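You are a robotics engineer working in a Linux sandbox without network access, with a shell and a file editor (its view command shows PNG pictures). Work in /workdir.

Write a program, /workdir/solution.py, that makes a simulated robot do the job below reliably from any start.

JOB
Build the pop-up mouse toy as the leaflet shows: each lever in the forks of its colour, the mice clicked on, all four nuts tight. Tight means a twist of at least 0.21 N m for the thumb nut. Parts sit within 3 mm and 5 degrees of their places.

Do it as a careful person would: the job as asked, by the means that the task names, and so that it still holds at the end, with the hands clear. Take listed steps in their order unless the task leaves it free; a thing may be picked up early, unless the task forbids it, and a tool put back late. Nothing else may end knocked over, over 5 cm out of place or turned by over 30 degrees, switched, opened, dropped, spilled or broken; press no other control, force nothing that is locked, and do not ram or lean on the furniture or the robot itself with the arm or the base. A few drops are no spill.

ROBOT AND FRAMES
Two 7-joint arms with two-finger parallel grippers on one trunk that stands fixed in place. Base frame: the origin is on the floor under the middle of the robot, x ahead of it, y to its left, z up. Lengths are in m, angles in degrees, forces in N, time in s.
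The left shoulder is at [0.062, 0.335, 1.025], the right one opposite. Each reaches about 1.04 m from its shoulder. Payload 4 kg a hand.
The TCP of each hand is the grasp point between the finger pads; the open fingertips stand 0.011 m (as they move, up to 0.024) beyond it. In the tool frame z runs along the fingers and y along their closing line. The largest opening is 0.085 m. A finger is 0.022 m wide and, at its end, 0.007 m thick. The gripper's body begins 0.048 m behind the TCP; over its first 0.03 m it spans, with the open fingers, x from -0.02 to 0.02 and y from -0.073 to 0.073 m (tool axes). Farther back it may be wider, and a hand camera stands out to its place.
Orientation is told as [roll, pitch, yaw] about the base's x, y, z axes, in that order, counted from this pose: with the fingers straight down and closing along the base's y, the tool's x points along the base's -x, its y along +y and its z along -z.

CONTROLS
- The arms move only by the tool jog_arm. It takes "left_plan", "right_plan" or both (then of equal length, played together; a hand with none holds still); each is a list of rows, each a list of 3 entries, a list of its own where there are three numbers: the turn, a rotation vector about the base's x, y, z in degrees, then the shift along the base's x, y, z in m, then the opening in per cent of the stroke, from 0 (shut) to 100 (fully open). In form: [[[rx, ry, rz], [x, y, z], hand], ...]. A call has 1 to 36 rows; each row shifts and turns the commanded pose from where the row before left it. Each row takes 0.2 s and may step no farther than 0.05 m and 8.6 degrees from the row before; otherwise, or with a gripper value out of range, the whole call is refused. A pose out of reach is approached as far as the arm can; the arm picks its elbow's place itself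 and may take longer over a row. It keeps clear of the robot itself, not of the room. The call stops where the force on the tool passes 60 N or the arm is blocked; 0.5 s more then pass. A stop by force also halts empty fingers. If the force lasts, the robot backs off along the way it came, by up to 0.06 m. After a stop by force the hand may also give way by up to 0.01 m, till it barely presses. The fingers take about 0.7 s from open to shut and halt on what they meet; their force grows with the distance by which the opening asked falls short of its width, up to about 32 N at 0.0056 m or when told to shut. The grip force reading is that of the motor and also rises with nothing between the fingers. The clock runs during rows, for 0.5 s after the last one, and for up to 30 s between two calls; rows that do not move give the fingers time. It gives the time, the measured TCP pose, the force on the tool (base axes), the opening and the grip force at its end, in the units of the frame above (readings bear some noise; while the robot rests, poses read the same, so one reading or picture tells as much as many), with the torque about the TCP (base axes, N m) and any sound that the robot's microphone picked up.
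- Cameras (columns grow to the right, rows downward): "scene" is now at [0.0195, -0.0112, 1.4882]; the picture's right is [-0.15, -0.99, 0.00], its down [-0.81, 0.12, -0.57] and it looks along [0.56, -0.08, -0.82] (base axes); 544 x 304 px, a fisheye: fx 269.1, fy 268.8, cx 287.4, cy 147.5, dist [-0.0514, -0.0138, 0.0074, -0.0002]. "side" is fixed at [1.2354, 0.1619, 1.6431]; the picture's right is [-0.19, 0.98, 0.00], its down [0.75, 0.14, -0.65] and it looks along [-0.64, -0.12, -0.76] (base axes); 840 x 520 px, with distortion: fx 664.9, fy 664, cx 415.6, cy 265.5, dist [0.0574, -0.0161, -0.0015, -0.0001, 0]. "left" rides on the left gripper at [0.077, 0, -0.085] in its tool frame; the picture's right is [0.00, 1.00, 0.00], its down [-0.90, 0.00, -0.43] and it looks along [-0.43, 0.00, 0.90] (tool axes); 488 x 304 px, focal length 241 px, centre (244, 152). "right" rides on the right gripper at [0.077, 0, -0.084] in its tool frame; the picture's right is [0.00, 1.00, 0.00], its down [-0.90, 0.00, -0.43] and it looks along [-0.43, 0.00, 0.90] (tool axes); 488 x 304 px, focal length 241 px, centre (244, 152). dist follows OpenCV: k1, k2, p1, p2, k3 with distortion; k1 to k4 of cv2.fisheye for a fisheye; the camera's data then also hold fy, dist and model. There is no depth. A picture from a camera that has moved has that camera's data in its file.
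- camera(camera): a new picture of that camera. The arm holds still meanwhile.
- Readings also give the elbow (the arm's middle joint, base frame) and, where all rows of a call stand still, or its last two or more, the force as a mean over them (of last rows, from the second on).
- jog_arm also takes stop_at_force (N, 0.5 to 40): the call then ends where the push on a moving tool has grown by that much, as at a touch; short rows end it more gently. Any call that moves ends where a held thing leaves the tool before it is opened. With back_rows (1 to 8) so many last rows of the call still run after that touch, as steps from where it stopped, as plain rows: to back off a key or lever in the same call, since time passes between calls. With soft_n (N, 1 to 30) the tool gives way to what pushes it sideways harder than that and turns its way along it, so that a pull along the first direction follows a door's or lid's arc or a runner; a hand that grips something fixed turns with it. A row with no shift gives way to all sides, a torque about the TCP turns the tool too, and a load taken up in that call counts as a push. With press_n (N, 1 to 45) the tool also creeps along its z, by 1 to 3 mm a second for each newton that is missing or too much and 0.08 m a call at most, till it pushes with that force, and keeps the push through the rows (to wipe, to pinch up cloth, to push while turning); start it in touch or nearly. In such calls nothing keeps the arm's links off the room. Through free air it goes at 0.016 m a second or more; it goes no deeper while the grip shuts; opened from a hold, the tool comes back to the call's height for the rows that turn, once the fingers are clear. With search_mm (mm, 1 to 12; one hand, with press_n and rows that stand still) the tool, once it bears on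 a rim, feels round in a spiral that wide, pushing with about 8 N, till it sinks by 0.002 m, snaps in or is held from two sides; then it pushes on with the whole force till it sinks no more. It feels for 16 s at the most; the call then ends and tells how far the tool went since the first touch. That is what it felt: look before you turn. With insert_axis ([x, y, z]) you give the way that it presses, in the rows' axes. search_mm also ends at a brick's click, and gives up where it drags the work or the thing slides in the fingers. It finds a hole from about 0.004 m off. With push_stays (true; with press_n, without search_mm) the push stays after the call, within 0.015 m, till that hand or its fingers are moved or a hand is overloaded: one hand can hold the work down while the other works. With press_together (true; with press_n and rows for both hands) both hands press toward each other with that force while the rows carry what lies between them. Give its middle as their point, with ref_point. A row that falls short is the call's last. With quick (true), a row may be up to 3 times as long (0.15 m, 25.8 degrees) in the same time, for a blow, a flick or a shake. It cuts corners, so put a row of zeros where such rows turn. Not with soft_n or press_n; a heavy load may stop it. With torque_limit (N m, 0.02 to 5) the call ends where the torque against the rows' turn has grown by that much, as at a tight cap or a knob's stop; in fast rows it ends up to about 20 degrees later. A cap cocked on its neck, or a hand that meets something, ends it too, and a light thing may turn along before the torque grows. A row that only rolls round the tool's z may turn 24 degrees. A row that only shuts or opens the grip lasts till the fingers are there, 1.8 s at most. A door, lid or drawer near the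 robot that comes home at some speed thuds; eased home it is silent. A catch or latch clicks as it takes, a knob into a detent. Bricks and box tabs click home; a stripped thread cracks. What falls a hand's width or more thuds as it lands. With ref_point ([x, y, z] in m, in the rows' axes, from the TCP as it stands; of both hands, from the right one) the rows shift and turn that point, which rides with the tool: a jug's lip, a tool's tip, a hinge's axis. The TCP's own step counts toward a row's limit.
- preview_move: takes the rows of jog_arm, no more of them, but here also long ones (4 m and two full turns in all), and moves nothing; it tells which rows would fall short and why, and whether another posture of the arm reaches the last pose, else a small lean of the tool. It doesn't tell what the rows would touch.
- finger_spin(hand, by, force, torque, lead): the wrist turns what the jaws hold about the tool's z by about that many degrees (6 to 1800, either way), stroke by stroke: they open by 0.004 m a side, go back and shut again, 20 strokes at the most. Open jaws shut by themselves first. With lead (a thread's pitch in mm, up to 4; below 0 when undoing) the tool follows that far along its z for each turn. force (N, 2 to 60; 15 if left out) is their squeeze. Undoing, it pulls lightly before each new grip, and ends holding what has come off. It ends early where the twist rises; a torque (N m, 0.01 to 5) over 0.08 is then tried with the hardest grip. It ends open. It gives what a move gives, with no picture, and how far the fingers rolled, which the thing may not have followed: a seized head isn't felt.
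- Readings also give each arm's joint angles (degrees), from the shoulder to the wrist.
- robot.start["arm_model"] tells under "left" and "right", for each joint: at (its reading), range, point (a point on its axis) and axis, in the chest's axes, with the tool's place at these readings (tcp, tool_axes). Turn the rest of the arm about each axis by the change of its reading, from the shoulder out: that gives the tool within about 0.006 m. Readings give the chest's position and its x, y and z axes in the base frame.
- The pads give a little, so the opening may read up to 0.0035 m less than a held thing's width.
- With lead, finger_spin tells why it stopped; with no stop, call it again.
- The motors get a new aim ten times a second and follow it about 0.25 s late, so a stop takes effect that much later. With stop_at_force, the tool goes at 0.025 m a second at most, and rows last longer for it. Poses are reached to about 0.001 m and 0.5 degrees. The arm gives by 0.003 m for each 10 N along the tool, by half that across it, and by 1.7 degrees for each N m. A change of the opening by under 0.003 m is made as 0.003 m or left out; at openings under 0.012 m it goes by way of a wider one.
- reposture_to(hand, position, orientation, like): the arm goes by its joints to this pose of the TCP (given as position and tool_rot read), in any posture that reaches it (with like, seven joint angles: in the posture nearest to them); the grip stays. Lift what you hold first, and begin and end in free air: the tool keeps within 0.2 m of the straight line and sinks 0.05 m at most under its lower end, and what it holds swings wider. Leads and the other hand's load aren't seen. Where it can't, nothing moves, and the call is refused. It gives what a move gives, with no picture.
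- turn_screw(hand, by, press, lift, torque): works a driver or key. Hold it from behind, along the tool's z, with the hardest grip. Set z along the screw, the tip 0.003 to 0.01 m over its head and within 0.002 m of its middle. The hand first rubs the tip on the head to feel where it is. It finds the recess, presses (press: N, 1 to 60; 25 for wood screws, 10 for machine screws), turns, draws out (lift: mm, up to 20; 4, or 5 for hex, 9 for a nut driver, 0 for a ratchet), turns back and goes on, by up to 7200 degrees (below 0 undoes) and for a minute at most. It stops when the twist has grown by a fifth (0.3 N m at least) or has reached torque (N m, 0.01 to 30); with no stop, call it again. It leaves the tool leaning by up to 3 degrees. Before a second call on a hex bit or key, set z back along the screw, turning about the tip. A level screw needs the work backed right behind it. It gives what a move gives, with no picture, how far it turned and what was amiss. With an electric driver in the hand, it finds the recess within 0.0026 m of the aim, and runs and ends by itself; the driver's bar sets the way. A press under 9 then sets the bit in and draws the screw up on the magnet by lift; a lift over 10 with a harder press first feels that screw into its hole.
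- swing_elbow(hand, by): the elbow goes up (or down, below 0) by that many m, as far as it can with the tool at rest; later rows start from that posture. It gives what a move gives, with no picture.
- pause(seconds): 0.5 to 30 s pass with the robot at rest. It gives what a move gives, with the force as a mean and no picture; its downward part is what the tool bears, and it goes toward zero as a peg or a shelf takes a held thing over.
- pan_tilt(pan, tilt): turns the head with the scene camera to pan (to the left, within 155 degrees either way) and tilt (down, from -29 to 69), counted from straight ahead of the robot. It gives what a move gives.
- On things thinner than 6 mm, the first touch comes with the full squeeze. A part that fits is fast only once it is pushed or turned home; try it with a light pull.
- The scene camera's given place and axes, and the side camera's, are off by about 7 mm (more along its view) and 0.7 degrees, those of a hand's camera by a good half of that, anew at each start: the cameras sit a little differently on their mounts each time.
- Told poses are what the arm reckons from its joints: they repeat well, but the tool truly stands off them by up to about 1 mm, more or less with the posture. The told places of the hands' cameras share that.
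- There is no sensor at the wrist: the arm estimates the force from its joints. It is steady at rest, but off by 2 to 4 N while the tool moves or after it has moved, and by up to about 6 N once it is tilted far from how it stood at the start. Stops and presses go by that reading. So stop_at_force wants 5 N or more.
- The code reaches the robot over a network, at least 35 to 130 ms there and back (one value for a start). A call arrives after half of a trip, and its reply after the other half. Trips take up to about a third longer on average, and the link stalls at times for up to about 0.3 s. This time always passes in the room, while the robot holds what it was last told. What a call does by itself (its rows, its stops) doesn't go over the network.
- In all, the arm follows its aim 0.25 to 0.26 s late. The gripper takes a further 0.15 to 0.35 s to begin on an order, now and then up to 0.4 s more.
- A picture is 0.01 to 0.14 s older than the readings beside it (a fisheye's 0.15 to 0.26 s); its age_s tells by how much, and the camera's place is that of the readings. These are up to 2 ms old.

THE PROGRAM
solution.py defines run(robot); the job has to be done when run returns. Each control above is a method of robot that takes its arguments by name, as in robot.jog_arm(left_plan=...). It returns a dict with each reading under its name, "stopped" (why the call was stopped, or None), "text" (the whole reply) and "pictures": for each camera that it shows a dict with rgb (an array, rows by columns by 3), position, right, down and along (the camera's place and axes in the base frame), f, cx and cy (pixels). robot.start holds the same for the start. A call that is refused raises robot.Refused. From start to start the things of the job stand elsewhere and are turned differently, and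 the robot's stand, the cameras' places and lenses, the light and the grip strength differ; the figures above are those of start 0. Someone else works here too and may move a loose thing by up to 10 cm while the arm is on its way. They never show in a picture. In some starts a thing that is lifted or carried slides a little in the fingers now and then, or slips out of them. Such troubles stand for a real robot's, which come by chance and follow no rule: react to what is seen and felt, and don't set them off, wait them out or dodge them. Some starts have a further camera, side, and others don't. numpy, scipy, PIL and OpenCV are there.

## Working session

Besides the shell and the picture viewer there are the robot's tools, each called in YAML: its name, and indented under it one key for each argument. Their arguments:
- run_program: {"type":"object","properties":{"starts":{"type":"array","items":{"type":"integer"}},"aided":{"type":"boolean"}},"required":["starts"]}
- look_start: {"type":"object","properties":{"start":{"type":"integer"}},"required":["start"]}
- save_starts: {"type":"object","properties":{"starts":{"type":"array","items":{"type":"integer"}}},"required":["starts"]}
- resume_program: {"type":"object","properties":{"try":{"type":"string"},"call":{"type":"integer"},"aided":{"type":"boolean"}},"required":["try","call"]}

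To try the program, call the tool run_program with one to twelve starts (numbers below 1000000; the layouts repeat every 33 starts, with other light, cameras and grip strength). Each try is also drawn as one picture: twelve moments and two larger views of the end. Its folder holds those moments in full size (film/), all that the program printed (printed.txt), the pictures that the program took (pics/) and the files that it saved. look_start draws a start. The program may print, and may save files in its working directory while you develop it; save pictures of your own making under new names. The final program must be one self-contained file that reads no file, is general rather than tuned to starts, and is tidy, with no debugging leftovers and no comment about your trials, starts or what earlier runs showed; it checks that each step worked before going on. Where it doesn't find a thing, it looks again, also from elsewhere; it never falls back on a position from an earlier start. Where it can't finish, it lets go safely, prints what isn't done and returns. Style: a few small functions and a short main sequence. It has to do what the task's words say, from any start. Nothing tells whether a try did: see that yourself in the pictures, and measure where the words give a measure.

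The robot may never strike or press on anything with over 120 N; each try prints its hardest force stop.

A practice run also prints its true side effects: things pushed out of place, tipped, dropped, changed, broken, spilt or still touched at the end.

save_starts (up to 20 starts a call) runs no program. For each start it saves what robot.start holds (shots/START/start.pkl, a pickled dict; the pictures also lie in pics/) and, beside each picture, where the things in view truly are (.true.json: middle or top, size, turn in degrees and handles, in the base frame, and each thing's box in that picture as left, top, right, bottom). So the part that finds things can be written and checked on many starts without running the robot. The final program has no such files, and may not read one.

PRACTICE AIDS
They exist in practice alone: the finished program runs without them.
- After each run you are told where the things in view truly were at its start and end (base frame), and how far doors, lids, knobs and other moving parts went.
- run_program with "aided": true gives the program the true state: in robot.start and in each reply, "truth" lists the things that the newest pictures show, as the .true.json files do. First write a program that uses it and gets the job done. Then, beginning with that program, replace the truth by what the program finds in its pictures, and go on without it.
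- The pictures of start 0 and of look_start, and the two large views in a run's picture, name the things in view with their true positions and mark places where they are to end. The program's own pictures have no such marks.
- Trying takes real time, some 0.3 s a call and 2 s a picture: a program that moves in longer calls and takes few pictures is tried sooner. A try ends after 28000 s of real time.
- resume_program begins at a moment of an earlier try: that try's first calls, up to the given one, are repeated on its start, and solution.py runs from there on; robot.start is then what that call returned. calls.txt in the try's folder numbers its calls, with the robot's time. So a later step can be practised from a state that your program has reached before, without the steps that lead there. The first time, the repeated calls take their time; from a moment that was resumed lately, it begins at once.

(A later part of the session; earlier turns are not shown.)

```bash
cd /workdir; wc -l src/*; cat src/a_geom.py src/b_parts.py
```

```text
  172 src/a_geom.py
  243 src/b_parts.py
  179 src/c_vision.py
  203 src/d_find.py
  197 src/e_arm.py
  305 src/f_bench.py
  472 src/g_job.py
 1771 total
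from collections import Counter, namedtuple
from contextlib import suppress
from functools import lru_cache
from itertools import cycle, product

import cv2
import numpy as np
from scipy.spatial import ConvexHull, cKDTree
from scipy.spatial.transform import Rotation

# ---------------------------------------------------------------- geometry
MM = 0.001
UP = np.array([0.0, 0.0, 1.0])
norm = np.linalg.norm


def pose(at=(0, 0, 0), **turns):
    """A 4x4 pose; the turns x=, y=, z= (degrees) follow each other about its own axes."""
    T = np.eye(4)
    T[:3, 3] = at
    if turns:
        T[:3, :3] = Rotation.from_euler("".join(turns).upper(), [list(turns.values())], degrees=True).as_matrix()[0]
    return T


def mm(*values):
    return np.array(values, float) * MM


def inv(T):
    return np.linalg.inv(T)


def moved(T, points):
    return np.asarray(points) @ T[:3, :3].T + T[:3, 3]


def shifted(T, by):
    return pose(by) @ T


def turned(T, rotation_vector, about):
    D = pose(about)
    D[:3, :3] = Rotation.from_rotvec(rotation_vector, degrees=True).as_matrix()
    return D @ shifted(T, -np.asarray(about))


def turn_between(A, B):
    return Rotation.from_matrix(B[:3, :3] @ A[:3, :3].T).as_rotvec(degrees=True)


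def unit(v):
    return v / (norm(v, axis=-1, keepdims=True) + 1e-12)


def dot(a, b):
    return (a * b).sum(-1)


def heading(v):
    return np.degrees(np.arctan2(v[..., 1], v[..., 0]))


def wrap(degrees):
    return (degrees + 180) % 360 - 180


def angle(a, b):
    return np.degrees(np.arccos(np.clip(dot(unit(a), unit(b)), -1, 1)))


def box(xs, ys, zs):
    return np.array(list(product(xs, ys, zs)), float) * MM


def lathe(profile, at=(0, 0, 0), sides=24, **turns):
    """The points of a turned solid; the profile holds (radius, height) in mm."""
    a = np.arange(sides) * 2 * np.pi / sides
    rings = [np.c_[r * np.cos(a), r * np.sin(a), np.full(sides, z)] for r, z in profile]
    return moved(pose(mm(*at), **turns), np.vstack(rings) * MM)


def spot(radius, at, proud=0.06, **turns):
    """A painted disc or the mouth of a hole, lying in a face."""
    return lathe([(radius, -0.3), (radius, proud)], at, 16, **turns)


def ball(radius, at):
    return lathe([(radius * np.cos(a), radius * np.sin(a)) for a in (-1.2, -0.6, 0, 0.6, 1.2)], at, 10)


class Solid:
    """A union of convex hulls."""

    def __init__(self, *pieces):
        self.hulls = [ConvexHull(points) for points in pieces]
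        planes = [np.unique(h.equations.round(7), axis=0) for h in self.hulls]
        self.planes = np.vstack(planes)
        self.first = np.cumsum([0] + [len(p) for p in planes[:-1]])
        self.corners = np.vstack(pieces)
        self.middle = (self.corners.min(0) + self.corners.max(0)) / 2
        self.radius = norm(self.corners - self.middle, axis=1).max()

    def distance(self, points):
        """Roughly how far the points lie outside."""
        d = points @ self.planes[:, :3].T + self.planes[:, 3]
        return np.maximum.reduceat(d, self.first, axis=1).min(1)

    def hides(self, eye, points, margin=0.3 * MM):
        """Whether the solid lies between the eye and each point."""
        length = norm(points - eye, axis=1, keepdims=True)
        rays = (points - eye) / length
        hidden = norm(np.cross(rays, self.middle - eye), axis=1) < self.radius
        rate = (rays[hidden] @ self.planes[:, :3].T + 1e-9).astype(np.float32)
        t = -(self.planes[:, :3] @ eye + self.planes[:, 3]).astype(np.float32) / rate
        enter = np.maximum.reduceat(np.where(rate < 0, t, 0), self.first, axis=1)
        leave = np.minimum.reduceat(np.where(rate > 0, t, 9), self.first, axis=1)
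        hidden[hidden] = (np.minimum(leave, length[hidden] - margin) - enter > 0.1 * MM).any(1)
        return hidden


class Shape(Solid):
    """Coloured convex pieces, with points along their edges and on their faces."""

    def __init__(self, *pieces, pitch=1.5 * MM):
        super().__init__(*(points for _, points in pieces))
        rows = [row for hull in self.hulls for row in self.edge_points(hull, pitch)]
        point, along, n1, n2 = map(np.array, zip(*rows))
        bend = (n1 * n2).sum(1, keepdims=True)
        bare = np.ones(len(point), bool)
        for a, b in ((n1, n2), (n2, n1)):
            bare &= self.distance(point + 3e-5 * (a - unit(b - bend * a))) > 0
        self.point, self.along, self.n1, self.n2 = (a[bare] for a in (point, along, n1, n2))
        self.sharp = bend[bare, 0] < 0.75
        rows = [(c, *row) for (c, _), hull in zip(pieces, self.hulls) for row in self.face_points(hull, 2 * pitch)]
        colour, skin, normal = map(np.array, zip(*rows))
        bare = self.distance(skin + 3e-5 * normal) > 0
        self.colour, self.skin, self.normal = colour[bare], skin[bare], normal[bare]
        self.cloud = np.vstack([self.skin, self.point[self.sharp]])
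        self.painted = [points for colour, points in pieces if colour not in ("wood", "teal", "yellow", "hole")]

    @staticmethod
    def edge_points(hull, pitch):
        for i, k in product(range(len(hull.simplices)), range(3)):
            j = hull.neighbors[i, k]
            n1, n2 = hull.equations[i, :3], hull.equations[j, :3]
            if j > i and n1 @ n2 < 0.9999:
                a, b = hull.points[np.delete(hull.simplices[i], k)]
                count = int(np.ceil(norm(b - a) / pitch - 0.3))
                for t in (np.arange(count) + 0.5) / max(count, 1):
                    yield a + t * (b - a), unit(b - a), n1, n2

    @staticmethod
    def face_points(hull, pitch):
        a, b, c = hull.points[hull.simplices].transpose(1, 0, 2)
        area = np.cumsum(norm(np.cross(b - a, c - a), axis=1))
        count = max(int(hull.area / pitch ** 2), 24)
        k = np.searchsorted(area, (np.arange(count) + 0.5) / count * area[-1])
        weights = np.random.default_rng(0).dirichlet((1, 1, 1), count)
        return zip(np.einsum("nk,nkd->nd", weights, hull.points[hull.simplices[k]]), hull.equations[k, :3])

    def edges(self, eye):
        """The indices of the edge points seen from the eye."""
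        sight = unit(eye - self.point)
        f1, f2 = (sight * self.n1).sum(1), (sight * self.n2).sum(1)
        seen = np.flatnonzero(((f1 > 0) != (f2 > 0)) | (self.sharp & (f1 > 0)))
        return seen[~self.hides(eye, self.point[seen])]

    def faces(self, eye):
        """The indices of the face points seen from the eye."""
        seen = np.flatnonzero((unit(eye - self.skin) * self.normal).sum(1) > 0.3)
        return seen[~self.hides(eye, self.skin[seen])]


# ---------------------------------------------------------------- the things, in mm
TABLE = 0.750
ROWS = {"red": 69, "green": 23, "blue": -23, "white": -69}
STUDS = list(product((50, -18), (104, -104)))


def base_pieces():
    pieces = [("wood", box((-68.7, 68.7), (-119.7, 119.7), (0, 14))), ("wood", box((16, 28), (-84, 84), (14, 29))),
              ("wood", box((-68, -62), (-84, 84), (14, 22.5)))]
    pieces += [("", lathe([(4, 14), (4, 89), (3, 90)], (u, v, 0), 16)) for u, v in STUDS]
    horn = [(11, 31), (11, 43.2), (6.9, 43.2), (3.4, 38), (3.4, 31)]
    for (colour, row), side in product(ROWS.items(), (-1, 1)):
        faces = (row + 7.2 * side, row + 14 * side)
        pieces.append((colour, box((-54, -32), faces, (14, 31))))
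        pieces += [(colour, np.array([mm(-43 + end * u, v, z) for v in faces for u, z in horn])) for end in (-1, 1)]
    return pieces


BAR = ("wood", box((-62, 80), (-6, 6), (-5, 5)))


def lever_shape(colour):
    paw = "dark" if colour == "white" else "white"
    toes = [(paw, spot(2.75, (u, side * v, 9))) for side in (-1, 1) for u, v in ((-46.1, 9.15), (-40.5, 3.45))]
    return Shape(BAR, (colour, box((-62, -32), (-17, 17), (5, 9))),
                 ("wood", lathe([(3, -13), (3, 13)], sides=12, x=90)), ("wood", lathe([(6, 5), (6, 17)], (65, 0, 0))),
                 ("wood", lathe([(3.5, 17), (3.5, 25), (2.3, 27)], (65, 0, 0), 16)),
                 (paw, spot(5.8, (-51.7, 0, 9))), *toes, pitch=2 * MM)


MOUSE_BODY = ("grey", lathe([(11, 0), (11, 10), (10.4, 14), (8.5, 18), (5.6, 22), (2.3, 25)]))


def mouse_shape():
    pieces = [MOUSE_BODY, ("pink", ball(2.1, (0, 0, 25.4))), ("", spot(5.3, (0, 0, 0), x=180))]
    for side in (-1, 1):
        pieces += [("pink", lathe([(4.4, -0.85), (4.4, 0.85)], (3.7, side * 7.1, 18.2), 12, z=-14 * side, y=90)),
                   ("", ball(1.3, (-6.6, side * 3.6, 18.5)))]
    return Shape(*pieces, pitch=1.2 * MM)


def spacer_shape():
    return Shape(("wood", lathe([(10, -28), (10, 28)])), ("dark", spot(5, (0, 0, 28))),
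                 ("dark", spot(5, (0, 0, -28), x=180)))


def board_pieces(*at):
    pieces = [("yellow", box((-48, 48), (-120, 120), (0, 8)))] + [("", spot(4.65, (u - 16, v, 8))) for u, v in STUDS]
    pieces += [("hole", lathe([(17.85, 7.7), (17.85, 8.06)], (0, v, 0), 40)) for v in ROWS.values()]
    return [(colour, points + mm(*at)) for colour, points in pieces]


def nut_shape(radius, lobes=()):
    lobes = [("slate", lathe([(3.5, -2.3), (3.5, 7.5)], moved(turn, [11.2, 0, 0]), 12)) for turn in lobes]
    head, hub = lathe([(radius, -2.5), (radius, 7.5)], sides=16), lathe([(8.8, -7.5), (8.8, -2.5)], sides=16)
    ends = [piece for r, z, x in ((6.3, 7.5, 0), (8.6, -7.5, 180)) for piece in
            (("brass", spot(r, (0, 0, z), x=x)), ("dark", spot(4.2, (0, 0, z), 0.12, x=x)))]
    return Shape(("slate", head), ("slate", hub), *lobes, *ends, pitch=1.2 * MM)


def tray_shape(*fittings):
    rims = [box((s * 141, s * 145), (-135, 135), (0, 13)) for s in (-1, 1)]
    rims += [box((-145, 145), (s * 131, s * 135), (0, 13)) for s in (-1, 1)]
    return Shape(("teal", box((-142, 142), (-132, 132), (0, 5))), *[("wood", p) for p in (*rims, *fittings)], pitch=4 * MM)


def fingertip(gap):
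    """How far the fingertips stand beyond the TCP at this opening (mm)."""
    return np.interp(gap, (0, 25, 40, 60, 85), (24, 24, 22.5, 19, 11))


@lru_cache(None)
def finger_solid(gap):
    g, tip = gap / 2, fingertip(gap)
    pad = np.vstack([box((-7.5, 7.5), (g, g + 7), [tip]), box((-11, 11), (g, g + 7.5), (tip - 38, tip - 4))])
    back = np.vstack([box((-8, 8), (g + 1, g + 13), (tip - 38, tip - 16)), box((-8, 8), [g + 7.5], [tip - 9])])
    links = np.vstack([box((-20, 20), (g - 4, g + 20), [tip - 39]), box((-20, 20), (min(g, 20), max(g + 32, 62)), (tip - 52, -75))])
    return Solid(*[piece * [1, side, 1] for piece in (pad, back, links) for side in (-1, 1)])


@lru_cache(None)
def hand_solid(gap):
    return Solid(*[hull.points for hull in finger_solid(gap).hulls], box((-31, 31), (-43, 43), (-100, -48)),
                 lathe([(40, -100), (48, -330)], sides=12), box((30, 99), (-15, 15), (-117, -78)),
                 box((-58, -30), (-18, 18), (-126, -79)), box((20, 75), (-48, 48), (-200, -140)))


@lru_cache(None)
def hand_points(gap):
    solid = hand_solid(gap)
    return np.vstack([solid.corners, [point for hull in solid.hulls for point, _ in Shape.face_points(hull, 10 * MM)]])


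def hand(at, yaw, lean=0):
    """The tool pointing down; at yaw 180 its camera is on the far side, and a lean lifts the camera."""
    return pose(at, z=yaw, y=180 + lean)


Hold = namedtuple("Hold", "pose width rough")


def grips(width, places, yaws, leans=(0,), depth=4, rise=0.1, rough=0, **side):
    """Holds whose fingertips go so deep past a place in the part (mm). A rough one serves only to move the part on the table."""
    return [Hold(pose(mm(*place), **side) @ hand(mm(0, 0, rise * abs(lean)), yaw, lean) @ pose(mm(0, 0, depth - fingertip(width))), width, rough)
            for place, yaw, lean in product(places, yaws, leans)]


def crosswise(width, places):
    """Holds from above on a round part that lies on its side."""
    return [hold for roll in range(-21, 22, 7)
            for hold in grips(width, places, (0, 180), LEANS, 7 - abs(roll) / 5, rise=0.07, rough=1 + abs(roll) / 5, z=roll, y=-90)]


def endwise(width, place, yaws=(90, 270), pitch=90):
    """Holds from above that only take a lying part out of a narrow place."""
    return grips(width, [place], yaws, range(-48, 49, 16), depth=5, rough=4, y=-pitch)


def circle(step, end=360, start=0, **turns):
    return [pose(z=a, **turns) for a in np.arange(start, end, step)]


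class Kind:
    """A sort of thing: its look and the room it takes, how it rests as a rule and after a fall, look-alike poses, and its holds."""

    def __init__(self, name, shape, rests, tumbles=(), twins=(), lift=0.0, tilt=0.2, sketch=None, body=None, room=None, holds=()):
        self.name, self.shape, self.tilt = name, shape, tilt
        self.sketch, self.body, self.room = sketch or shape, body or shape, room or shape  # to search by, to rest on, to keep off
        self.twins, self.holds, self.tools = twins, holds, np.array([hold.pose for hold in holds])
        self.rests = [self.resting(T, (0, 0, TABLE + lift * MM)) for T in rests]
        spills = (self.resting(T, (0, 0, TABLE + z * MM)) for T in (*rests, *tumbles) for z in (3, 14, 30, 50, 78) if lift)
        self.spills = [T for T in spills if moved(T, shape.corners)[:, 2].max() < TABLE + 0.14]

    def resting(self, T, place):
        """The pose with the attitude of T in which the thing rests on this place."""
        return shifted(T, place - np.r_[moved(T, self.shape.middle)[:2], moved(T, self.body.corners)[:, 2].min()])


LEANS, STEEP, AROUND = range(-40, 41, 10), range(-50, 51, 10), range(0, 360, 15)
BASE = Kind("base", Shape(*base_pieces(), pitch=2.5 * MM), circle(4),
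            holds=grips(28, [(-43, 23, 35), (-43, -23, 35)], (0, 180), range(-20, 21, 10), rise=0))
TOY = Kind("base with the board", Shape(*base_pieces(), *board_pieces(16, 0, 70), pitch=2.5 * MM), circle(4))
LEVER_HOLDS = (grips(12, [(u, 0, 1) for u in (30, 40, 50, 58, 65)], (0, 180), LEANS, rise=0.11)
               + grips(12, [(65, 0, 11)], AROUND, LEANS, rough=1)
               + [hold for width, roll in ((10, 90), (12, 180), (10, -90))
                  for hold in grips(width, [(u, 0, 0) for u in (-18, 17, 27, 37, 46)], (0, 180), range(-30, 31, 15), rough=1, x=roll)]
               + [hold for roll in (90, -90) for hold in grips(12, [(65, 0, 17)], (90, 270), range(-30, 31, 15), rough=3, x=roll)])
LEVERS = [Kind(f"{colour} lever", lever_shape(colour), circle(6), circle(6, y=12) + circle(6, y=-12),
               twins=[pose(x=a) for a in range(0, 360, 20)], lift=10, tilt=6, holds=LEVER_HOLDS,
               sketch=Shape(BAR, (colour, box((-62, -32), (-15, 15), (5, 6))))) for colour in ROWS]
STANDING, ON_FLANK, ON_NOSE = [pose()], circle(20, y=97), circle(20, y=127)
LEANING, ON_EDGE, ON_HEAD = circle(45, y=25), [T @ pose(z=22.5) for T in circle(20, y=90)], [pose(x=180)]
MOUSE = Kind("mouse", mouse_shape(), STANDING + ON_FLANK, ON_NOSE, circle(24), lift=2.5, tilt=5,
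             sketch=Shape(MOUSE_BODY), body=Shape(MOUSE_BODY),
             holds=grips(22, [(0, 0, 6.5)], np.arange(0, 360, 22.5), STEEP, rise=0.09) + crosswise(22, [(0, 0, 10)])
             + [hold for pitch in (78, 102) for hold in endwise(25, (3, 0, 17), range(15, 360, 30), pitch)])
SPACER = Kind("spacer", spacer_shape(), [pose()] + circle(10, 180, y=90), lift=2.5, tilt=1,
              holds=grips(20, [(0, 0, 10)], range(0, 360, 30), STEEP, rise=0)
              + crosswise(20, [(0, 0, z) for z in (-15, 0, 15)]) + endwise(56, (0, 0, 0), pitch=85))
ASLANT = [T for x, y in product(range(-30, 31, 10), range(-72, 73, 18)) if abs(x) < 15 or abs(y) < 20 for T in circle(9, 180, x=x, y=y)]
WEBS = [(u, v, 5) for v in (-23, 23, -69, 69) for u in (-31.5, 31.5)]  # between a big hole and a long edge
BOARD_HOLDS = (grips(33, WEBS[:4], (90, 270), depth=7, rough=-2.5) + grips(33, WEBS[:4], (90, 270))
               + [hold for roll in (-12, 0, 12) for hold in grips(33, WEBS, (90, 270), depth=4 + abs(roll) / 3, rough=1 + abs(roll) / 8, y=roll)]
               + [hold for side, v in product((-1, 1), (-69, -46, 0, 46, 69))
                  for hold in grips(8, [(48 * side, v, 4)], (90, 270), (-30, 0, 30), depth=14, rise=0, rough=2, y=96 * side)])
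BOARD = Kind("board", Shape(*board_pieces(0, 0, 0), pitch=2.5 * MM), circle(4, 180), ASLANT, [pose(y=a) for a in range(-18, 19, 6)],
             lift=21, tilt=0.5, holds=BOARD_HOLDS)
NUT = Kind("nut", nut_shape(13, circle(45)), STANDING, LEANING + circle(45, y=45) + ON_EDGE + ON_HEAD, circle(11.25, 45),
           lift=2.5, tilt=6, sketch=nut_shape(14),
           holds=grips(29, [(0, 0, 0)], AROUND, LEANS, rise=0.05) + grips(29, [(0, 0, 0)], AROUND, STEEP, rough=1)
           + grips(29, [(0, 0, 0)], AROUND, LEANS, depth=1, rough=2.5) + grips(29, [(0, 0, 0)], AROUND, depth=-2.8, rough=4)
           + grips(29, [(0, 0, 1.5)], (0, 180), STEEP, rough=1, x=180) + endwise(15, (0, 0, 0), pitch=85) + endwise(29, (0, 0, 0), (0, 180)))
POSTURES = {MOUSE: (STANDING, ON_FLANK, ON_NOSE), NUT: (STANDING, LEANING, ON_EDGE, ON_HEAD)}  # only a close look tells them apart
RACK = Kind("lever tray", tray_shape(*[box((u - 4, u + 4), (-120, 120), (5, 14)) for u in (10, 100)]), circle(3, 31, -30))
PEGS = [lathe([(3, 5), (3, 21)], (-20, v, 0), 8) for v in (-96, -32, 32, 96)]
TRAY = Kind("spacer tray", tray_shape(*PEGS), circle(3, 31, -30),
            room=tray_shape(*PEGS, *[box((35, 115), (v - 4, v + 4), (5, 21)) for v in (-45, 45)]))
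LEAFLET = Kind("leaflet", Shape(("white", moved(pose(y=30), box((0, 1), (-214, 214), (1, 9)))), pitch=6 * MM), circle(2, 31, -30),
               room=Shape(("", np.vstack([box((0, 320), (-226, 226), [0]), box([160], (-226, 226), [277])])), pitch=6 * MM))
PARTS = (BOARD, *LEVERS, NUT, SPACER, MOUSE)
STUD_TIP = Shape(("", lathe([(4, 78), (4, 89), (3, 90)])), pitch=0.6 * MM)


class Thing:
    def __init__(self, kind, T, score=0.0):
        self.kind, self.shape, self.pose, self.score = kind, kind.room, T, score
        self.fast = False  # clicked on or screwed tight

    @property
    def middle(self):
        return moved(self.pose, self.shape.middle)

    @property
    def tilt(self):
        return angle(self.pose[:3, 2], UP)

    @property
    def cloud(self):
        return moved(self.pose, self.shape.cloud)

    def distance(self, points):
        return self.shape.distance(moved(inv(self.pose), np.atleast_2d(points)))


class FingerOutline:
    """Edges of the open fingers that the hand's own camera sees, in the tool frame."""
    LINES = [[9.91, -49.02, 7.09, 9.96, -43.93, 6.92], [7.36, -42.54, 10.19, -5.19, -42.54, 10.22],
             [-11.36, -42.55, 6.45, -11.46, -42.54, -25.34], [11.06, -43.16, 4.17, 11.19, -43.06, -25.89],
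             [11.06, -48.11, 5.33, 11.06, -48.35, -24.02], [10.97, -48.32, -27.69, 10.86, -44.66, -27.51],
             [11.61, -49.8, 0.05, 11.86, -55.3, -4.99], [7.56, -54.24, -12.83, 7.03, -54.72, -24.96],
             [25.71, -34.86, -33.13, 25.13, -34.06, -29.96], [13.15, -43.37, -30.69, 13.13, -43.45, -34.27],
             [19.74, -38.04, -30.86, 18.11, -41.43, -31.22], [11.52, -68.22, -34.57, 10.48, -70.75, -33.17]]

    def __init__(self):
        ends = np.reshape(self.LINES, (-1, 2, 3)) * MM
        a, b = np.vstack([ends, ends * [1, -1, 1]]).transpose(1, 0, 2)
        self.point = np.linspace(a, b, 7).reshape(-1, 3)
        self.along = np.tile(unit(b - a), (7, 1))

    def edges(self, eye):
        return np.arange(len(self.point))


class Seat:
    """Where a part belongs on the base. It meets the seat at the height entry and is in below bite (mm); lean limits the hand."""

    def __init__(self, name, kind, place, entry, bite, lean, turns=360, on=None):
        self.name, self.kind, self.pose, self.entry, self.bite = name, kind, pose(mm(*place)), entry * MM, bite * MM
        self.lean, self.turns, self.on = lean, circle(turns), on
        self.hover = self.entry + (0.026 if kind is NUT else 0.012)  # from where the camera sees part and seat at once


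CORNERS = dict(zip(("rear left", "rear right", "front left", "front right"), STUDS))
FORKS = [Seat(kind.name, kind, (-43, v, 34), 14, 8, 31) for kind, v in zip(LEVERS, ROWS.values())]
STEPS = [FORKS,
         [Seat(f"mouse on the {fork.name}", MOUSE, (22, v, 51), 10, 9, 21, on=fork) for fork, v in zip(FORKS, ROWS.values())],
         [Seat(f"{corner} spacer", SPACER, (u, v, 42), 76, 68, 21, 15) for corner, (u, v) in CORNERS.items()],
         [Seat("cheese board", BOARD, (16, 0, 70), 20, 14, 3, 180)],
         [Seat(f"{corner} nut", NUT, (u, v, 85.5), 12, 7.9, 3, 15) for corner, (u, v) in CORNERS.items()]]
LID = STEPS[3][0]
SEATS = [seat for step in STEPS for seat in step]
```

```bash
cd /workdir; cat src/c_vision.py
```

```text
# ---------------------------------------------------------------- seeing
# Hue (degrees), saturation and brightness of each colour.
COLOURS = {"red": ((-15, 17), (0.4, 2), (0.25, 2)), "green": ((84, 140), (0.25, 2), (0.2, 2)),
           "blue": ((198, 240), (0.28, 2), (0.25, 2)), "white": (None, (-1, 0.17), (0.66, 2)),
           "grey": (None, (-1, 0.2), (0.3, 0.93)), "dark": (None, (-1, 2), (-1, 0.45)),
           "pink": ((-45, 16), (0.12, 0.5), (0.4, 2)), "wood": ((22, 62), (0.2, 0.66), (0.4, 2)),
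           "yellow": ((43, 70), (0.2, 2), (0.5, 2)), "teal": ((150, 195), (0.13, 0.55), (0.2, 2)),
           "brass": ((20, 92), (0.15, 2), (0.35, 2)), "slate": (None, (-1, 0.36), (-1, 0.5))}


def ramp(value, limits, width):
    return np.clip(np.minimum(value - limits[0], limits[1] - value) / width + 0.5, 0, 1)


def sample(image, pixels):
    if not pixels.size:
        return np.zeros(pixels.shape[:-1] + image.shape[2:])
    flat = pixels.reshape(-1, pixels.shape[-2], 2).astype(np.float32)
    return cv2.remap(image, flat, None, cv2.INTER_LINEAR).reshape(pixels.shape[:-1] + image.shape[2:])


def camera_frame(picture):
    T = pose(picture["position"])
    T[:3, :3] = Rotation.from_matrix(np.array([picture[k] for k in ("right", "down", "along")]).T).as_matrix()
    return T


class View:
    """A picture of a hand's camera: its colours, its edges, and the pixels that the hand leaves free."""

    def __init__(self, picture, frame, gains=(1, 1, 1), tool=None, gap=None):
        self.rgb = picture["rgb"].astype(np.float32)
        self.shade = 0.5 if frame[2, 3] < TABLE + 0.3 else 1  # a hand close by takes light away
        self.frame, self.eye = frame, frame[:3, 3]
        self.f, self.centre = picture["f"], np.array([picture["cx"], picture["cy"]]) - 0.5
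        fine = cv2.GaussianBlur(cv2.resize(self.rgb, None, fx=2, fy=2, interpolation=cv2.INTER_CUBIC), (0, 0), 1)
        gx, gy = cv2.Sobel(fine, -1, 1, 0) / 4, cv2.Sobel(fine, -1, 0, 1) / 4
        self.tensor = np.dstack([(gx * gx).mean(2), (gx * gy).mean(2), (gy * gy).mean(2)])
        balanced = np.minimum(cv2.GaussianBlur(self.rgb, (0, 0), 0.6) * gains / 255, min(gains))
        self.hsv = cv2.cvtColor(balanced.astype(np.float32), cv2.COLOR_RGB2HSV)
        self.maps = {}
        self.inside = np.pad(np.ones(np.subtract(self.rgb.shape[:2], 4), np.float32), 2)
        self.free, self.tool, self.fingers = self.inside.copy(), tool, tool is not None and finger_solid(gap)
        for hull in self.fingers.hulls if self.fingers else ():
            self.blank(self.free, moved(tool, hull.points))
        self.free = cv2.erode(self.free, np.ones((3, 3)))

    def project(self, points):
        local = (points - self.eye) @ self.frame[:3, :3]
        return local[..., :2] / np.maximum(local[..., 2:], 0.01) * self.f + self.centre

    def sees(self, points):
        return sample(self.free, self.project(np.atleast_2d(points))) > 0.5

    def blank(self, mask, corners):
        cv2.fillConvexPoly(mask, cv2.convexHull(self.project(corners).round().astype(np.int32)), 0)

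    def unexplained(self, things):
        """The free pixels, less those that show an edge or a paint of these things."""
        mask = np.ones_like(self.free)
        for thing in things:
            x, y = self.project(moved(thing.pose, thing.shape.point)).round().astype(int).clip(0, np.subtract(mask.shape[::-1], 1)).T
            mask[y, x] = 0
            for points in thing.shape.painted:
                self.blank(mask, moved(thing.pose, points))
        return self.free * cv2.erode(mask, np.ones((5, 5)))

    def colour(self, name):
        if name not in self.maps:
            hue, saturation, (dim, bright) = COLOURS[name]
            h, s, v = cv2.split(self.hsv)
            s = s * np.minimum(v / 0.3, 1) if name == "slate" else s  # what is nearly black takes on any tint
            self.maps[name] = ramp(s, saturation, 0.08) * ramp(v, (dim * self.shade, bright), 0.15)
            if hue:
                self.maps[name] *= ramp(wrap(h - np.mean(hue)) + np.mean(hue), hue, 6).astype(np.float32)
        return self.maps[name]

    def lines(self):
        """The directions of the edges, in the table's axes, as three pictures."""
        if "lines" not in self.maps:
            xx, xy, yy = cv2.split(cv2.resize(self.tensor, None, fx=0.5, fy=0.5, interpolation=cv2.INTER_AREA))
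            (a, b), (c, d) = unit(self.frame[:2, :2]).tolist()
            parts = (a * a * xx + 2 * a * b * xy + b * b * yy, a * c * xx + (a * d + b * c) * xy + b * d * yy,
                     c * c * xx + 2 * c * d * xy + d * d * yy)
            self.maps["lines"] = [cv2.GaussianBlur(part / (xx + yy + 40), (0, 0), 0.6) for part in parts]
        return self.maps["lines"]

    def strength(self, pixels, normals):
        """How strong an edge lies across each normal."""
        xx, xy, yy = np.moveaxis(sample(self.tensor, pixels * 2 + 0.5), -1, 0)
        nx, ny = normals[..., 0], normals[..., 1]
        across = xx * nx * nx + 2 * xy * nx * ny + yy * ny * ny
        return np.sqrt(np.maximum(across - 1.5 * (xx + yy - across), 0))

    def nearest_edges(self, pixels, normals, reach):
        """The way along each normal to the likeliest edge, and the trust in it."""
        steps = np.arange(-reach - 1, reach + 1.01, 0.25)
        g = self.strength(pixels[:, None] + steps[:, None] * normals[:, None], normals[:, None])
        mid = g[:, 1:-1]
        merit = (mid > g[:, :-2]) * (mid >= g[:, 2:]) * mid / (mid + 10) * np.exp(-0.85 * (steps[1:-1] / reach) ** 2)
        k = merit.argmax(1)
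        a, b, c = (g[np.arange(len(g)), k + i] for i in range(3))
        way = steps[k + 1] + 0.25 * np.clip(0.5 * (a - c) / (a - 2 * b + c - 1e-6), -1, 1)
        return way, (merit.max(1) > 0) * b ** 2 / (b ** 2 + 36)

    def bare(self, points, others):
        """Which points neither the fingers nor other things hide."""
        def hidden(solid, T, among):
            return solid.hides(moved(inv(T), self.eye), moved(inv(T), points[among]))

        bare = (sample(self.inside, self.project(points)) > 0.5) & (points[:, 2] > TABLE + 0.5 * MM)
        doubt = bare & ~self.sees(points)
        if self.fingers and doubt.any():
            bare[doubt] = ~hidden(self.fingers, self.tool, doubt)
        for thing in others:
            bare[bare] = ~hidden(thing.shape, thing.pose, bare)
        return bare

    def outline(self, shape, T, others=()):
        """The edge points of a shape that show in this view, with their normals in the picture."""
        k = shape.edges(moved(inv(T), self.eye))
        k = k[self.bare(moved(T, shape.point[k]), others)]
        points = moved(T, shape.point[k])
        tangent = unit(self.project(points + 1e-4 * shape.along[k] @ T[:3, :3].T) - self.project(points))
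        return points, tangent[:, ::-1] * [1, -1]


def fit(shape, T, views, spread, others=(), reaches=(4, 2.5, 1.5, 1.2), about=None, axes=np.eye(3)):
    """Slides a shape onto the edges in the views; spread is the trust in T (mm and degrees, by axis)."""
    about = moved(T, shape.middle) if about is None else about
    scale = np.kron(np.diag([MM, np.pi / 180]), axes) * np.array(spread, float)
    start, x = T, np.zeros(6)
    for reach in reaches:
        rows, ways, trusts = [], [], []
        for view in views:
            points, normals = view.outline(shape, T, others)
            pixels = view.project(points)
            way, trust = view.nearest_edges(pixels, normals, reach)
            depth = (points - view.eye) @ view.frame[:3, 2]
            pull = np.c_[normals * view.f, -((pixels - view.centre) * normals).sum(1)] @ view.frame[:3, :3].T / depth[:, None]
            rows.append(np.c_[pull, np.cross(points - about - scale[:3] @ x, pull)] @ scale)
            ways.append(way)
            trusts.append(trust)
        J, way, trust = map(np.concatenate, (rows, ways, trusts))
        step = np.zeros(6)
        for _ in range(4):
            w = trust / (1 + ((way - J @ step) / (0.35 * reach)) ** 2)
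            step = np.linalg.solve((J.T * w) @ J + np.eye(6), (J.T * w) @ way - x)
        x += step
        T = shifted(turned(start, np.degrees(scale[3:] @ x), about), scale[:3] @ x)
    return T


def calibrate(pictures, tools):
    """How the camera truly sits against its told place, and its white balance, both from the open fingers."""
    mounts = [inv(tool) @ camera_frame(p) for p, tool in zip(pictures, tools)]
    mount = pose(np.mean(mounts, 0)[:3, 3])
    mount[:3, :3] = Rotation.from_matrix(np.mean(mounts, 0)[:3, :3]).as_matrix()
    dim = np.median([np.sqrt(np.minimum(p["rgb"].max(2), 130) / 130) * 255 for p in pictures], 0)
    view = View(dict(pictures[0], rgb=np.dstack([dim] * 3)), tools[0] @ mount)
    fingers = FingerOutline()
    points, normals = view.outline(fingers, tools[0])

    def clearness(points):
        g = view.strength(view.project(points), normals)
        return (g / (g + 15)).mean(-1)

    shifts = box(*[np.arange(-reach, reach, 0.8) for reach in (11, 11, 19)]) @ view.frame[:3, :3].T
    likeliest = shifts[np.argsort(-np.concatenate([clearness(points + part[:, None]) for part in np.array_split(shifts, 8)]))[:30]]
    fits = [fit(fingers, shifted(tools[0], shift), [view], (9, 9, 9, 0.8, 0.8, 0.8), reaches=(3, 2, 1.5, 1.5), about=view.eye) for shift in likeliest]
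    T = max(fits, key=lambda T: clearness(moved(T @ inv(tools[0]), points)))
    flanks = view.project(moved(T, box([11], (-45.5, 45.5), range(-22, 0, 2))))
    grey = np.median([sample(p["rgb"].astype(np.float32), flanks) for p in pictures], (0, 1))
    return inv(mount) @ inv(T) @ view.frame @ BIAS, np.array([1.04, 1.01, 0.95]) * grey.mean() / grey


BIAS = pose(mm(0, -1.3, -0.5))
```

```bash
cd /workdir; cat src/d_find.py
```

```text
# ---------------------------------------------------------------- finding
def screens(things, shape, T, views):
    """The things that may hide a part of this shape in the views."""
    sights = np.vstack([np.linspace(moved(T, shape.middle), view.eye, 20) for view in views])
    return [t for t in things if t.kind not in (RACK, TRAY, LEAFLET) and t.distance(sights).min() < shape.radius + 0.01]


def facing(views, point, count=4):
    """The nearest views that show a point."""
    return sorted((v for v in views if v.sees(point)[0]), key=lambda v: norm(v.eye - point))[:count]


def likeness(shape, T, views, others=(), nudges=np.eye(4)[None]):
    """How well edges and colours bear out a shape at T, for each small nudge of it (0 to 1)."""
    def pixels(points):
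        return view.project(np.einsum("nij,pj->npi", nudges[:, :3, :3], points, optimize=True) + nudges[:, None, :3, 3])

    edges, colours = [], {}
    for view in views:
        points, normals = view.outline(shape, T, others)
        every = len(points) // 400 + 1
        g = view.strength(pixels(points[::every]), normals[::every])
        edges.append(g / (g + 7))
        k = shape.faces(moved(inv(T), view.eye))
        k = k[view.bare(moved(T, shape.skin[k]), others)]
        for name in set(shape.colour[k]) & set(COLOURS):
            points = moved(T, shape.skin[k][shape.colour[k] == name])
            colours.setdefault(name, []).append(sample(view.colour(name), pixels(points[::len(points) // 100 + 1])))
    if not colours:
        return np.zeros(len(nudges))
    colours = [np.hstack(c) for c in colours.values()]
    weights = [c.shape[1] ** 0.5 for c in colours]
    edges = np.hstack(edges)
    sunk = TABLE - 4 * MM - ((nudges @ T)[:, 2, :3] @ shape.corners.T).min(1) - (nudges @ T)[:, 2, 3]
    return 0.6 * edges.sum(1) / (edges.shape[1] + 5) + 0.4 * np.average([c.mean(1) for c in colours], 0, weights) - 10 * sunk.clip(0)


def shake(shape, T, views, spread, others=(), scales=(1, 0.6, 0.3), count=150):
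    """The best of many poses around T, and its likeness."""
    dice = np.random.default_rng(0)
    for scale in scales:
        x = dice.normal(size=(count, 6)) * spread * scale
        x[0] = 0
        about = moved(T, shape.middle)
        nudges = np.tile(np.eye(4), (count, 1, 1))
        nudges[:, :3, :3] = Rotation.from_rotvec(x[:, 3:], degrees=True).as_matrix()
        nudges[:, :3, 3] = about + x[:, :3] * MM - nudges[:, :3, :3] @ about
        scores = likeness(shape, T, views, others, nudges)
        T = nudges[scores.argmax()] @ T
    return scores.max(), T


def best(scored, count):
    return [T for _, T in sorted(scored, key=lambda pair: -pair[0])[:count]]


def settle(kind, guesses, views, others=(), play=3.0, lift=None, tilt=None):
    """The thing that the views show near one of the guessed poses; play, lift (mm) and tilt say how far off it may be."""
    shape, tilt = kind.shape, tilt or kind.tilt
    spread = np.array([play, play, lift or min(tilt + 0.7, 3), tilt, tilt, min(np.degrees(3 * MM / shape.radius), 8)])
    guesses = best([shake(kind.sketch if kind in LEVERS else shape, T, views, spread, others) for T in guesses], 3)
    for count in (3, 1) if kind.twins else ():
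        twins = best([shake(shape, T @ twin, views, spread, others, (0.3,), 40) for T in guesses[:count] for twin in kind.twins], count + 1)
        guesses = best([shake(shape, T, views, spread, others, (0.6, 0.3)) for T in twins + guesses[count:]], 4)
    fits = [fit(shape, T, views, 2 * spread, others, (*wide, 2.5, 1.5, 1.5, 1.2)) for T in guesses for wide in ((), (6, 4))]
    return max((Thing(kind, T, likeness(shape, T, views, others)[0]) for T in fits), key=lambda thing: thing.score)


def taken(kind, T, things):
    """Whether one of the things, and more of it than a stud, is in the place of the core of this one."""
    core = moved(T, kind.shape.hulls[0].points.mean(0)) + np.vstack([np.zeros(3), box((-5.3, 5.3), (-5.3, 5.3), [0])])
    return any((thing.distance(core) < 1.5 * MM).sum() > 1 + (kind is BOARD) for thing in things)


def faint(thing):
    return thing.score > 0.3


def likely(thing):
    return thing.score > (0.58 if thing.kind is BOARD else 0.48)


def clear(thing):
    return thing.score > (0.52 if thing.kind is MOUSE else 0.62)


def distinct(found, known, shows=likely):
    things = []
    for thing in sorted(found, key=lambda thing: -thing.score):
        if shows(thing) and not taken(thing.kind, thing.pose, known + things):
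            things.append(thing)
    return things


class Map:
    """The views laid over each other on level planes. With the known things blanked out, it serves to find what has fallen."""
    LEVEL, LOW, HIGH = 6 * MM, np.array([0.34, -0.7]), np.array([1.02, 0.7])

    def __init__(self, views, suspicion, known=()):
        self.views, self.suspicion, self.fallen, self.layers = views, suspicion, bool(known), {}
        self.free, self.examined = [view.unexplained(known) for view in views], []

    def layer(self, name, level, cell):
        """A colour's share in each cell, or with name 0 to 2 a part of the tensor of the edges."""
        if (name, level, cell) not in self.layers:
            if cell > 2:
                fine = self.layer(name, level, 2)
                layer = cv2.resize(fine, None, fx=2 / cell, fy=2 / cell, interpolation=cv2.INTER_AREA)
            else:
                total, count = np.zeros((2, *((self.HIGH - self.LOW) / (2 * MM)).astype(int)), np.float32)
                for view, mask in zip(self.views, self.free):
                    to_table = np.array([[0, 2 * MM, self.LOW[0] + MM], [2 * MM, 0, self.LOW[1] + MM], [0, 0, TABLE + level * self.LEVEL]])
                    lens = np.array([[view.f, 0, view.centre[0]], [0, view.f, view.centre[1]], [0, 0, 1]])
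                    H = lens @ view.frame[:3, :3].T @ (to_table - np.outer(view.eye, [0, 0, 1]))
                    free, image = (cv2.warpPerspective(a, H, total.shape[::-1], flags=cv2.INTER_LINEAR | cv2.WARP_INVERSE_MAP)
                                   for a in (mask, view.colour(name) if name in COLOURS else view.lines()[name]))
                    total += free * image
                    count += free
                layer = total / (count + 0.3)
            self.layers[name, level, cell] = layer
        return self.layers[name, level, cell]

    @staticmethod
    def marks(shape, T):
        """The traits by which a resting shape shows from above, each a list of (layer, place, weight)."""
        eye = moved(inv(T), UP * 99)
        k = shape.faces(eye)
        skin, names = moved(T, shape.skin[k]), shape.colour[k]
        traits = {}
        for name in set(names) & set(COLOURS):
            points = skin[names == name][::(names == name).sum() // 25 + 1]
            traits[name] = [(name, p, 1 / len(points)) for p in points]
        k = shape.edges(eye)
        points, along = moved(T, shape.point[k]), unit(shape.along[k] @ T[:3, :3].T)
        flank = (np.abs(along @ T[:3, 1]) < 0.7) * np.sign(shape.point[k, 1] + 1e-9)
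        for side in set(flank):
            chosen = np.flatnonzero(flank == side)[::(flank == side).sum() // 18 + 1]
            traits[side] = [(i, p, w / len(chosen)) for p, (x, y, _) in zip(points[chosen], along[chosen])
                           for i, w in enumerate((y * y - 0.3, -2 * x * y, x * x - 0.3))]
        halo = (points + np.multiply.outer((-7 * MM, 7 * MM), np.cross(along, UP))).reshape(-1, 3)
        gap, nearest = cKDTree(skin[:, :2]).query(halo[:, :2])
        for name in set(names) & {"slate", "grey", "yellow", *ROWS}:
            out = halo[(gap > 5 * MM) & (names[nearest] == name)]
            out = out[::len(out) // 16 + 1]
            traits[name] += [(name, p, -0.8 / len(out)) for p in out]
        return list(traits.values())

    def response(self, trait, cell):
        total = np.zeros_like(self.layer(0, 1, cell))
        for name, p, weight in trait:
            layer = self.layer(name, round((p[2] - TABLE) / self.LEVEL), cell)
            i, j = np.round(p[:2] / (cell * MM)).astype(int)
            rows, columns = (slice(max(-d, 0), max(n - max(d, 0), 0)) for d, n in zip((i, j), total.shape))
            total[rows, columns] += np.float32(weight) * layer[rows.start + i:rows.stop + i, columns.start + j:columns.stop + j]
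        return np.log(np.maximum(total, 0) + 0.04)

    def afloat(self, thing, known, slack):
        """Whether a find hangs in mid-air by more than the slack."""
        return self.fallen and thing.cloud[:, 2].min() > TABLE + slack and all(t.distance(thing.cloud[::4]).min() > slack for t in known)

    def hints(self, kind, known):
        """Sets of free poses at which a thing of this kind may be, each with its merit."""
        rests = kind.spills if self.fallen else kind.rests
        cell = 2 if kind.shape.radius < 0.05 else 4 if len(rests) < 1000 else 8
        scores = np.array([np.mean([self.response(t, cell) for t in self.marks(kind.sketch, T)], 0).astype(np.float16) for T in rests])
        places = np.insert(self.LOW + (np.dstack(np.indices(scores.shape[1:])) + 0.5) * cell * MM, 2, 0, axis=2)
        top = np.exp(scores.max(0) - 5 * self.suspicion(kind, places)).astype(np.float32)
        for _ in range(40):
            i, j = np.unravel_index(top.argmax(), top.shape)
            poses = [shifted(rests[k], places[i, j]) for k in np.argsort(-scores[:, i, j])[:19 if kind in (MOUSE, BOARD) else 8 if self.fallen else 3]]
            if not all(taken(kind, T, known) for T in poses[:1 + 2 * self.fallen]):
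                yield top[i, j] * (1 - 0.4 * all(self.afloat(Thing(kind, T), known, 0.015) for T in poses[:3])), poses
            cv2.circle(top, (int(j), int(i)), int(18 / cell), 0, -1)

    def examine(self, kind, guesses, known):
        """The thing near the guesses; a lever scores nothing if one of another colour fits better."""
        views = facing(self.views, moved(guesses[0], kind.shape.middle))
        if not views:
            return Thing(kind, guesses[0])
        play = dict(lift=5, tilt=6) if self.fallen else {}
        thing = settle(kind, guesses, views, screens(known, kind.shape, guesses[0], views), **play)
        thing.score -= self.suspicion(kind, thing.middle) + 0.02 * self.fallen + 0.12 * self.afloat(thing, known, 6 * MM)
        if kind in LEVERS and kind is not max(LEVERS, key=lambda other: likeness(other.shape, thing.pose, views)[0]):
            thing.score = 0
        self.examined.append(thing)
        return thing

    def find(self, kind, count, known, found):
        """Up to count things of a kind that are not among the known ones; some may have been found already."""
        sure = list(filter(clear, distinct(found, known)))
        if len(sure) < count:
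            hints = best(self.hints(kind, known + sure), count - len(sure) + (6 if self.fallen else 3 if count > 1 else 1))
            found = found + [self.examine(kind, guesses, known) for guesses in hints]
        return distinct(found, known)[:count]

    def clutter(self, known):
        """Points over whatever else lies on the table."""
        other = 1 - np.maximum(self.layer("wood", 2, 4), self.layer("teal", 2, 4)) > 0.75
        cells = np.argwhere(cv2.morphologyEx(other.astype(np.uint8), cv2.MORPH_OPEN, np.ones((12, 12))))
        points = np.c_[self.LOW + (cells + 0.5) * 4 * MM, np.full(len(cells), TABLE + 0.03)]
        return points[cKDTree(np.vstack([t.cloud[:, :2] for t in known])).query(points[:, :2])[0] > 0.012]
```

```bash
cd /workdir; cat src/e_arm.py
```

```text
# ---------------------------------------------------------------- the arms
class Mishap(Exception):
    """A step went wrong; a new try may mend it."""


class Arm:
    UPPER, FORE, WRIST, REACH = 0.421, 0.3145, 0.3095, 0.726
    OVERHEAD = TABLE + 0.11  # nothing but the leaflet stands this high
    GIVE = 0.3 * MM  # sideways, for each newton

    def __init__(self, robot, side):
        self.robot, self.side, self.sign = robot, side, 1 if side == "left" else -1
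        self.shoulder = np.array([0.061, 0.332 * self.sign, 1.025])
        self.home = hand((0.40, 0.56 * self.sign, 1.0), 180 + 25 * self.sign)
        self.reading = robot.start
        self.aim, self.opening = self.tool, 85
        self.fix, self.gains = None, None
        self.held, self.hold, self.origin, self.width = None, None, None, 0
        self.clicked = False

    @property
    def tool(self):
        roll, pitch, yaw = self.reading[f"{self.side}_tool_rot"]
        return pose(self.reading[f"{self.side}_position"], z=yaw, y=pitch, x=roll) @ pose(y=180)

    @property
    def gap(self):
        return self.reading[f"{self.side}_finger_gap"] / MM

    @property
    def flipped(self):
        """Whether the upper arm has passed over the vertical, which leaves the first joint little range."""
        return self.reading[f"{self.side}_joint angles"][1] < 0

    @property
    def force(self):
        return np.array(self.reading[f"{self.side}_wrist_force"])

    def effort(self, T, lift=0.04):
        """How awkward each of these tool poses is; endless if it, or the pose so much higher, is out of reach."""
        x, z = T[..., :3, 0], T[..., :3, 2]
        wrist = T[..., :3, 3] - self.WRIST * z - self.shoulder
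        span, raised = norm(wrist, axis=-1), norm(wrist + lift * UP, axis=-1)
        side = unit(np.cross(UP, wrist))
        bend = np.arccos(np.clip((span ** 2 + self.FORE ** 2 - self.UPPER ** 2) / (2 * span * self.FORE), -1, 1))[..., None]
        forearm = np.cos(bend) * unit(wrist) + np.sin(bend) * np.cross(side, unit(wrist))
        hinge = unit(np.cross(forearm, z))
        q5, q6 = angle(hinge, side), angle(forearm, z)
        q7, lean = angle(x, np.cross(z, hinge)), angle(z, -UP)
        twist = np.abs(wrap(heading(self.upright(T)) - heading(wrist)))
        easy = (span > 0.28) & (raised < self.REACH) & (q5 < 95) & (q6 > 12) & (q6 < 105) & (np.maximum(q7, twist) < 160)
        strain = np.maximum(raised - 0.70, 0) / 0.015 + np.maximum(-self.sign * T[..., 1, 3] - 0.25, 0) / 0.02
        cost = (lean / 22) ** 2 + (q5 / 60) ** 2 + (q7 / 120) ** 4 + strain
        return np.where(easy, cost, np.inf)

    @staticmethod
    def upright(T):
        """The tool's x once the tool is swung to point straight down."""
        x, z = T[..., :3, 0], T[..., :3, 2]
        return x + x[..., 2:] / (1.000001 - z[..., 2:]) * (z - UP)

    def split(self, T):
        """A pose as place, swing from the vertical and twist, the last counted without passing the wrist's stop."""
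        swing = unit(np.cross(-UP, T[:3, 2])) * angle(-UP, T[:3, 2])
        bearing = heading(T[:3, 3] - self.WRIST * T[:3, 2] - self.shoulder)
        return np.r_[T[:3, 3], swing, bearing + wrap(heading(self.upright(T)) - bearing)]

    def between(self, A, B):
        a, b = self.split(A), self.split(B)
        count = int(max(norm(b[:3] - a[:3]) / 0.008, norm(b[3:] - a[3:]) / 1.3)) + 2
        return [turned(hand(v[:3], v[6] + 180), v[3:6], v[:3]) for v in np.linspace(a, b, count)[1:]]

    def points(self, T, opening=0):
        """Points on the hand and its load at this pose."""
        points = hand_points(round(opening or self.opening or self.gap))
        if self.held:
            points = np.vstack([points, moved(inv(self.hold), np.vstack([self.held.shape.corners, self.held.shape.cloud]))])
        return moved(T, points)

    def aloft(self, T):
        """The pose raised clear of the table's things."""
        return self.raised(T, max(self.OVERHEAD - self.points(T)[:, 2].min(), 0))

    def skim(self, way, relief):
        """The poses brought down to the heights that the relief asks for, with gentle slopes."""
        heights = np.array([T[2, 3] + (relief(points) - points[:, 2]).max() for T, points in zip(way, map(self.points, way))])
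        return [self.raised(T, (heights - 4 * MM * np.abs(np.arange(len(way)) - k)).max() - T[2, 3]) for k, T in enumerate(way)]

    def raised(self, T, by):
        """The pose so much higher, and drawn in if it is then out of reach."""
        T = shifted(T, UP * by)
        wrist = T[:3, 3] - self.WRIST * T[:3, 2] - self.shoulder
        excess = max(norm(wrist[:2]) - np.sqrt(self.REACH ** 2 - wrist[2] ** 2), 0)
        return shifted(T, -excess * unit(wrist * [1, 1, 0]))

    def call(self, control, **options):
        self.reading = getattr(self.robot, control)(**options)
        self.clicked |= "heard: snap" in self.reading["text"]
        if self.held:
            self.held.pose = self.tool @ inv(self.hold)
        return self.reading["stopped"]

    def follow(self, legs, step=0.047, rest=0, loaded=False, **options):
        """Runs along chains of poses; gives the reason if the arm stopped on the way."""
        rows, percent = [], round(self.opening / 0.85, 1)
        for leg in legs:
            for T, after in zip(leg, leg[1:] + [None]):
                if after is None or norm((after - self.aim)[:3, 3]) > step or norm(turn_between(self.aim, after)) > 8.2:
                    count = int(max(norm((T - self.aim)[:3, 3]) / step, norm(turn_between(self.aim, T)) / 8.2) - 1e-6) + 1
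                    for left in range(count, 0, -1):
                        turn, shift = (turn_between(self.aim, T) / left).round(1), ((T - self.aim)[:3, 3] / left).round(4)
                        self.aim = shifted(turned(self.aim, turn, self.aim[:3, 3]), shift)
                        rows.append([turn.tolist(), shift.tolist(), percent])
        rows += [[[0, 0, 0], [0, 0, 0], percent]] * rest
        stopped = None
        while rows and not stopped:
            stopped = self.call("jog_arm", **{f"{self.side}_plan": rows[:36]}, **options)
            rows = rows[36:]
        off, turn = (self.tool - self.aim)[:3, 3], turn_between(self.aim, self.tool)
        if stopped:
            self.aim = self.tool
        elif not loaded and not options:
            share = 0.4 if norm(off) < 0.004 and norm(turn) < 2.5 else 1
            self.aim = shifted(turned(self.aim, share * turn, self.aim[:3, 3]), share * off)
        return stopped

    def move(self, T, **options):
        return self.follow([self.between(self.aim, T)], **options)

    def travel(self, T, relief=None):
        """Goes to a pose over the tops of the things; with their relief, lower and slower."""
        start, end = (self.aim, T) if relief else (self.aloft(self.aim), self.aloft(T))
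        way = [start] + self.between(start, end)
        way = self.skim(way, relief) if relief else [self.aloft(P) for P in way]
        stopped = self.follow([self.between(self.aim, way[0]), way[1:], self.between(way[-1], T)], 0.03 if relief else 0.047, rest=1)
        if stopped or norm((self.tool - T)[:3, 3]) > 0.005 or norm(turn_between(self.tool, T)) > 3:
            raise Mishap(stopped or f"the {self.side} arm fell short")

    def rise(self, by):
        return self.move(self.raised(self.aim, by), step=0.02, rest=1)

    def over(self, T):
        return (self.tool - T)[2, 3]

    def press(self, T, force, depth):
        """Presses down in small steps, each set back on the plumb line through T, until a click, this force, or this depth under T."""
        idle = self.force
        for _ in range(40):
            load = self.force - idle
            if self.clicked or load[2] > force or self.over(T) < -depth:
                break
            drift = (self.tool - T)[:3, 3] - self.GIVE * load
            aim = turned(self.aim, 0.7 * turn_between(self.tool, T), self.aim[:3, 3])
            self.move(shifted(aim, np.r_[-0.8 * drift[:2], -2.2 * MM]), loaded=True)
        self.move(self.tool, step=0.008, rest=1, loaded=True)

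    def set_opening(self, opening):
        self.opening = min(opening, 85)
        self.follow([], rest=3)

    def straighten(self):
        """Goes home by the joints, elbow up."""
        self.move(self.aloft(self.aim))
        with suppress(self.robot.Refused):
            self.call("reposture_to", hand=self.side, position=self.home[:3, 3].tolist(), orientation=[0, 0, -155 * self.sign],
                      like=[-34 * self.sign, 20, 0, 90, 0, 70, 0])
        self.aim = self.tool
        with suppress(Mishap):
            self.park()

    def park(self):
        if norm((self.aim - self.home)[:3, 3]) > 0.01:
            self.travel(self.home)

    def picture(self):
        return self.robot.camera(camera=self.side)["pictures"][self.side]

    def view(self, picture, tool):
        return View(picture, camera_frame(picture) @ self.fix, self.gains, tool, round(self.gap))

    def look(self):
        return self.view(self.picture(), self.tool)

    def sweep(self, shift):
        """Views from above of this arm's half of the table."""
        self.opening, pictures, tools = 85, [], []
        for row, x in enumerate((0.74, 0.58, 0.42)):
            for y in (0.1, 0.3, 0.5)[::(-1) ** row]:
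                self.travel(hand(shift + (x, y * self.sign, 0.97), 180, 25))
                pictures.append(self.picture())
                tools.append(self.tool)
        self.park()
        if self.fix is None:
            self.fix, self.gains = calibrate(pictures, tools)
        return [self.view(picture, tool) for picture, tool in zip(pictures, tools)]
```

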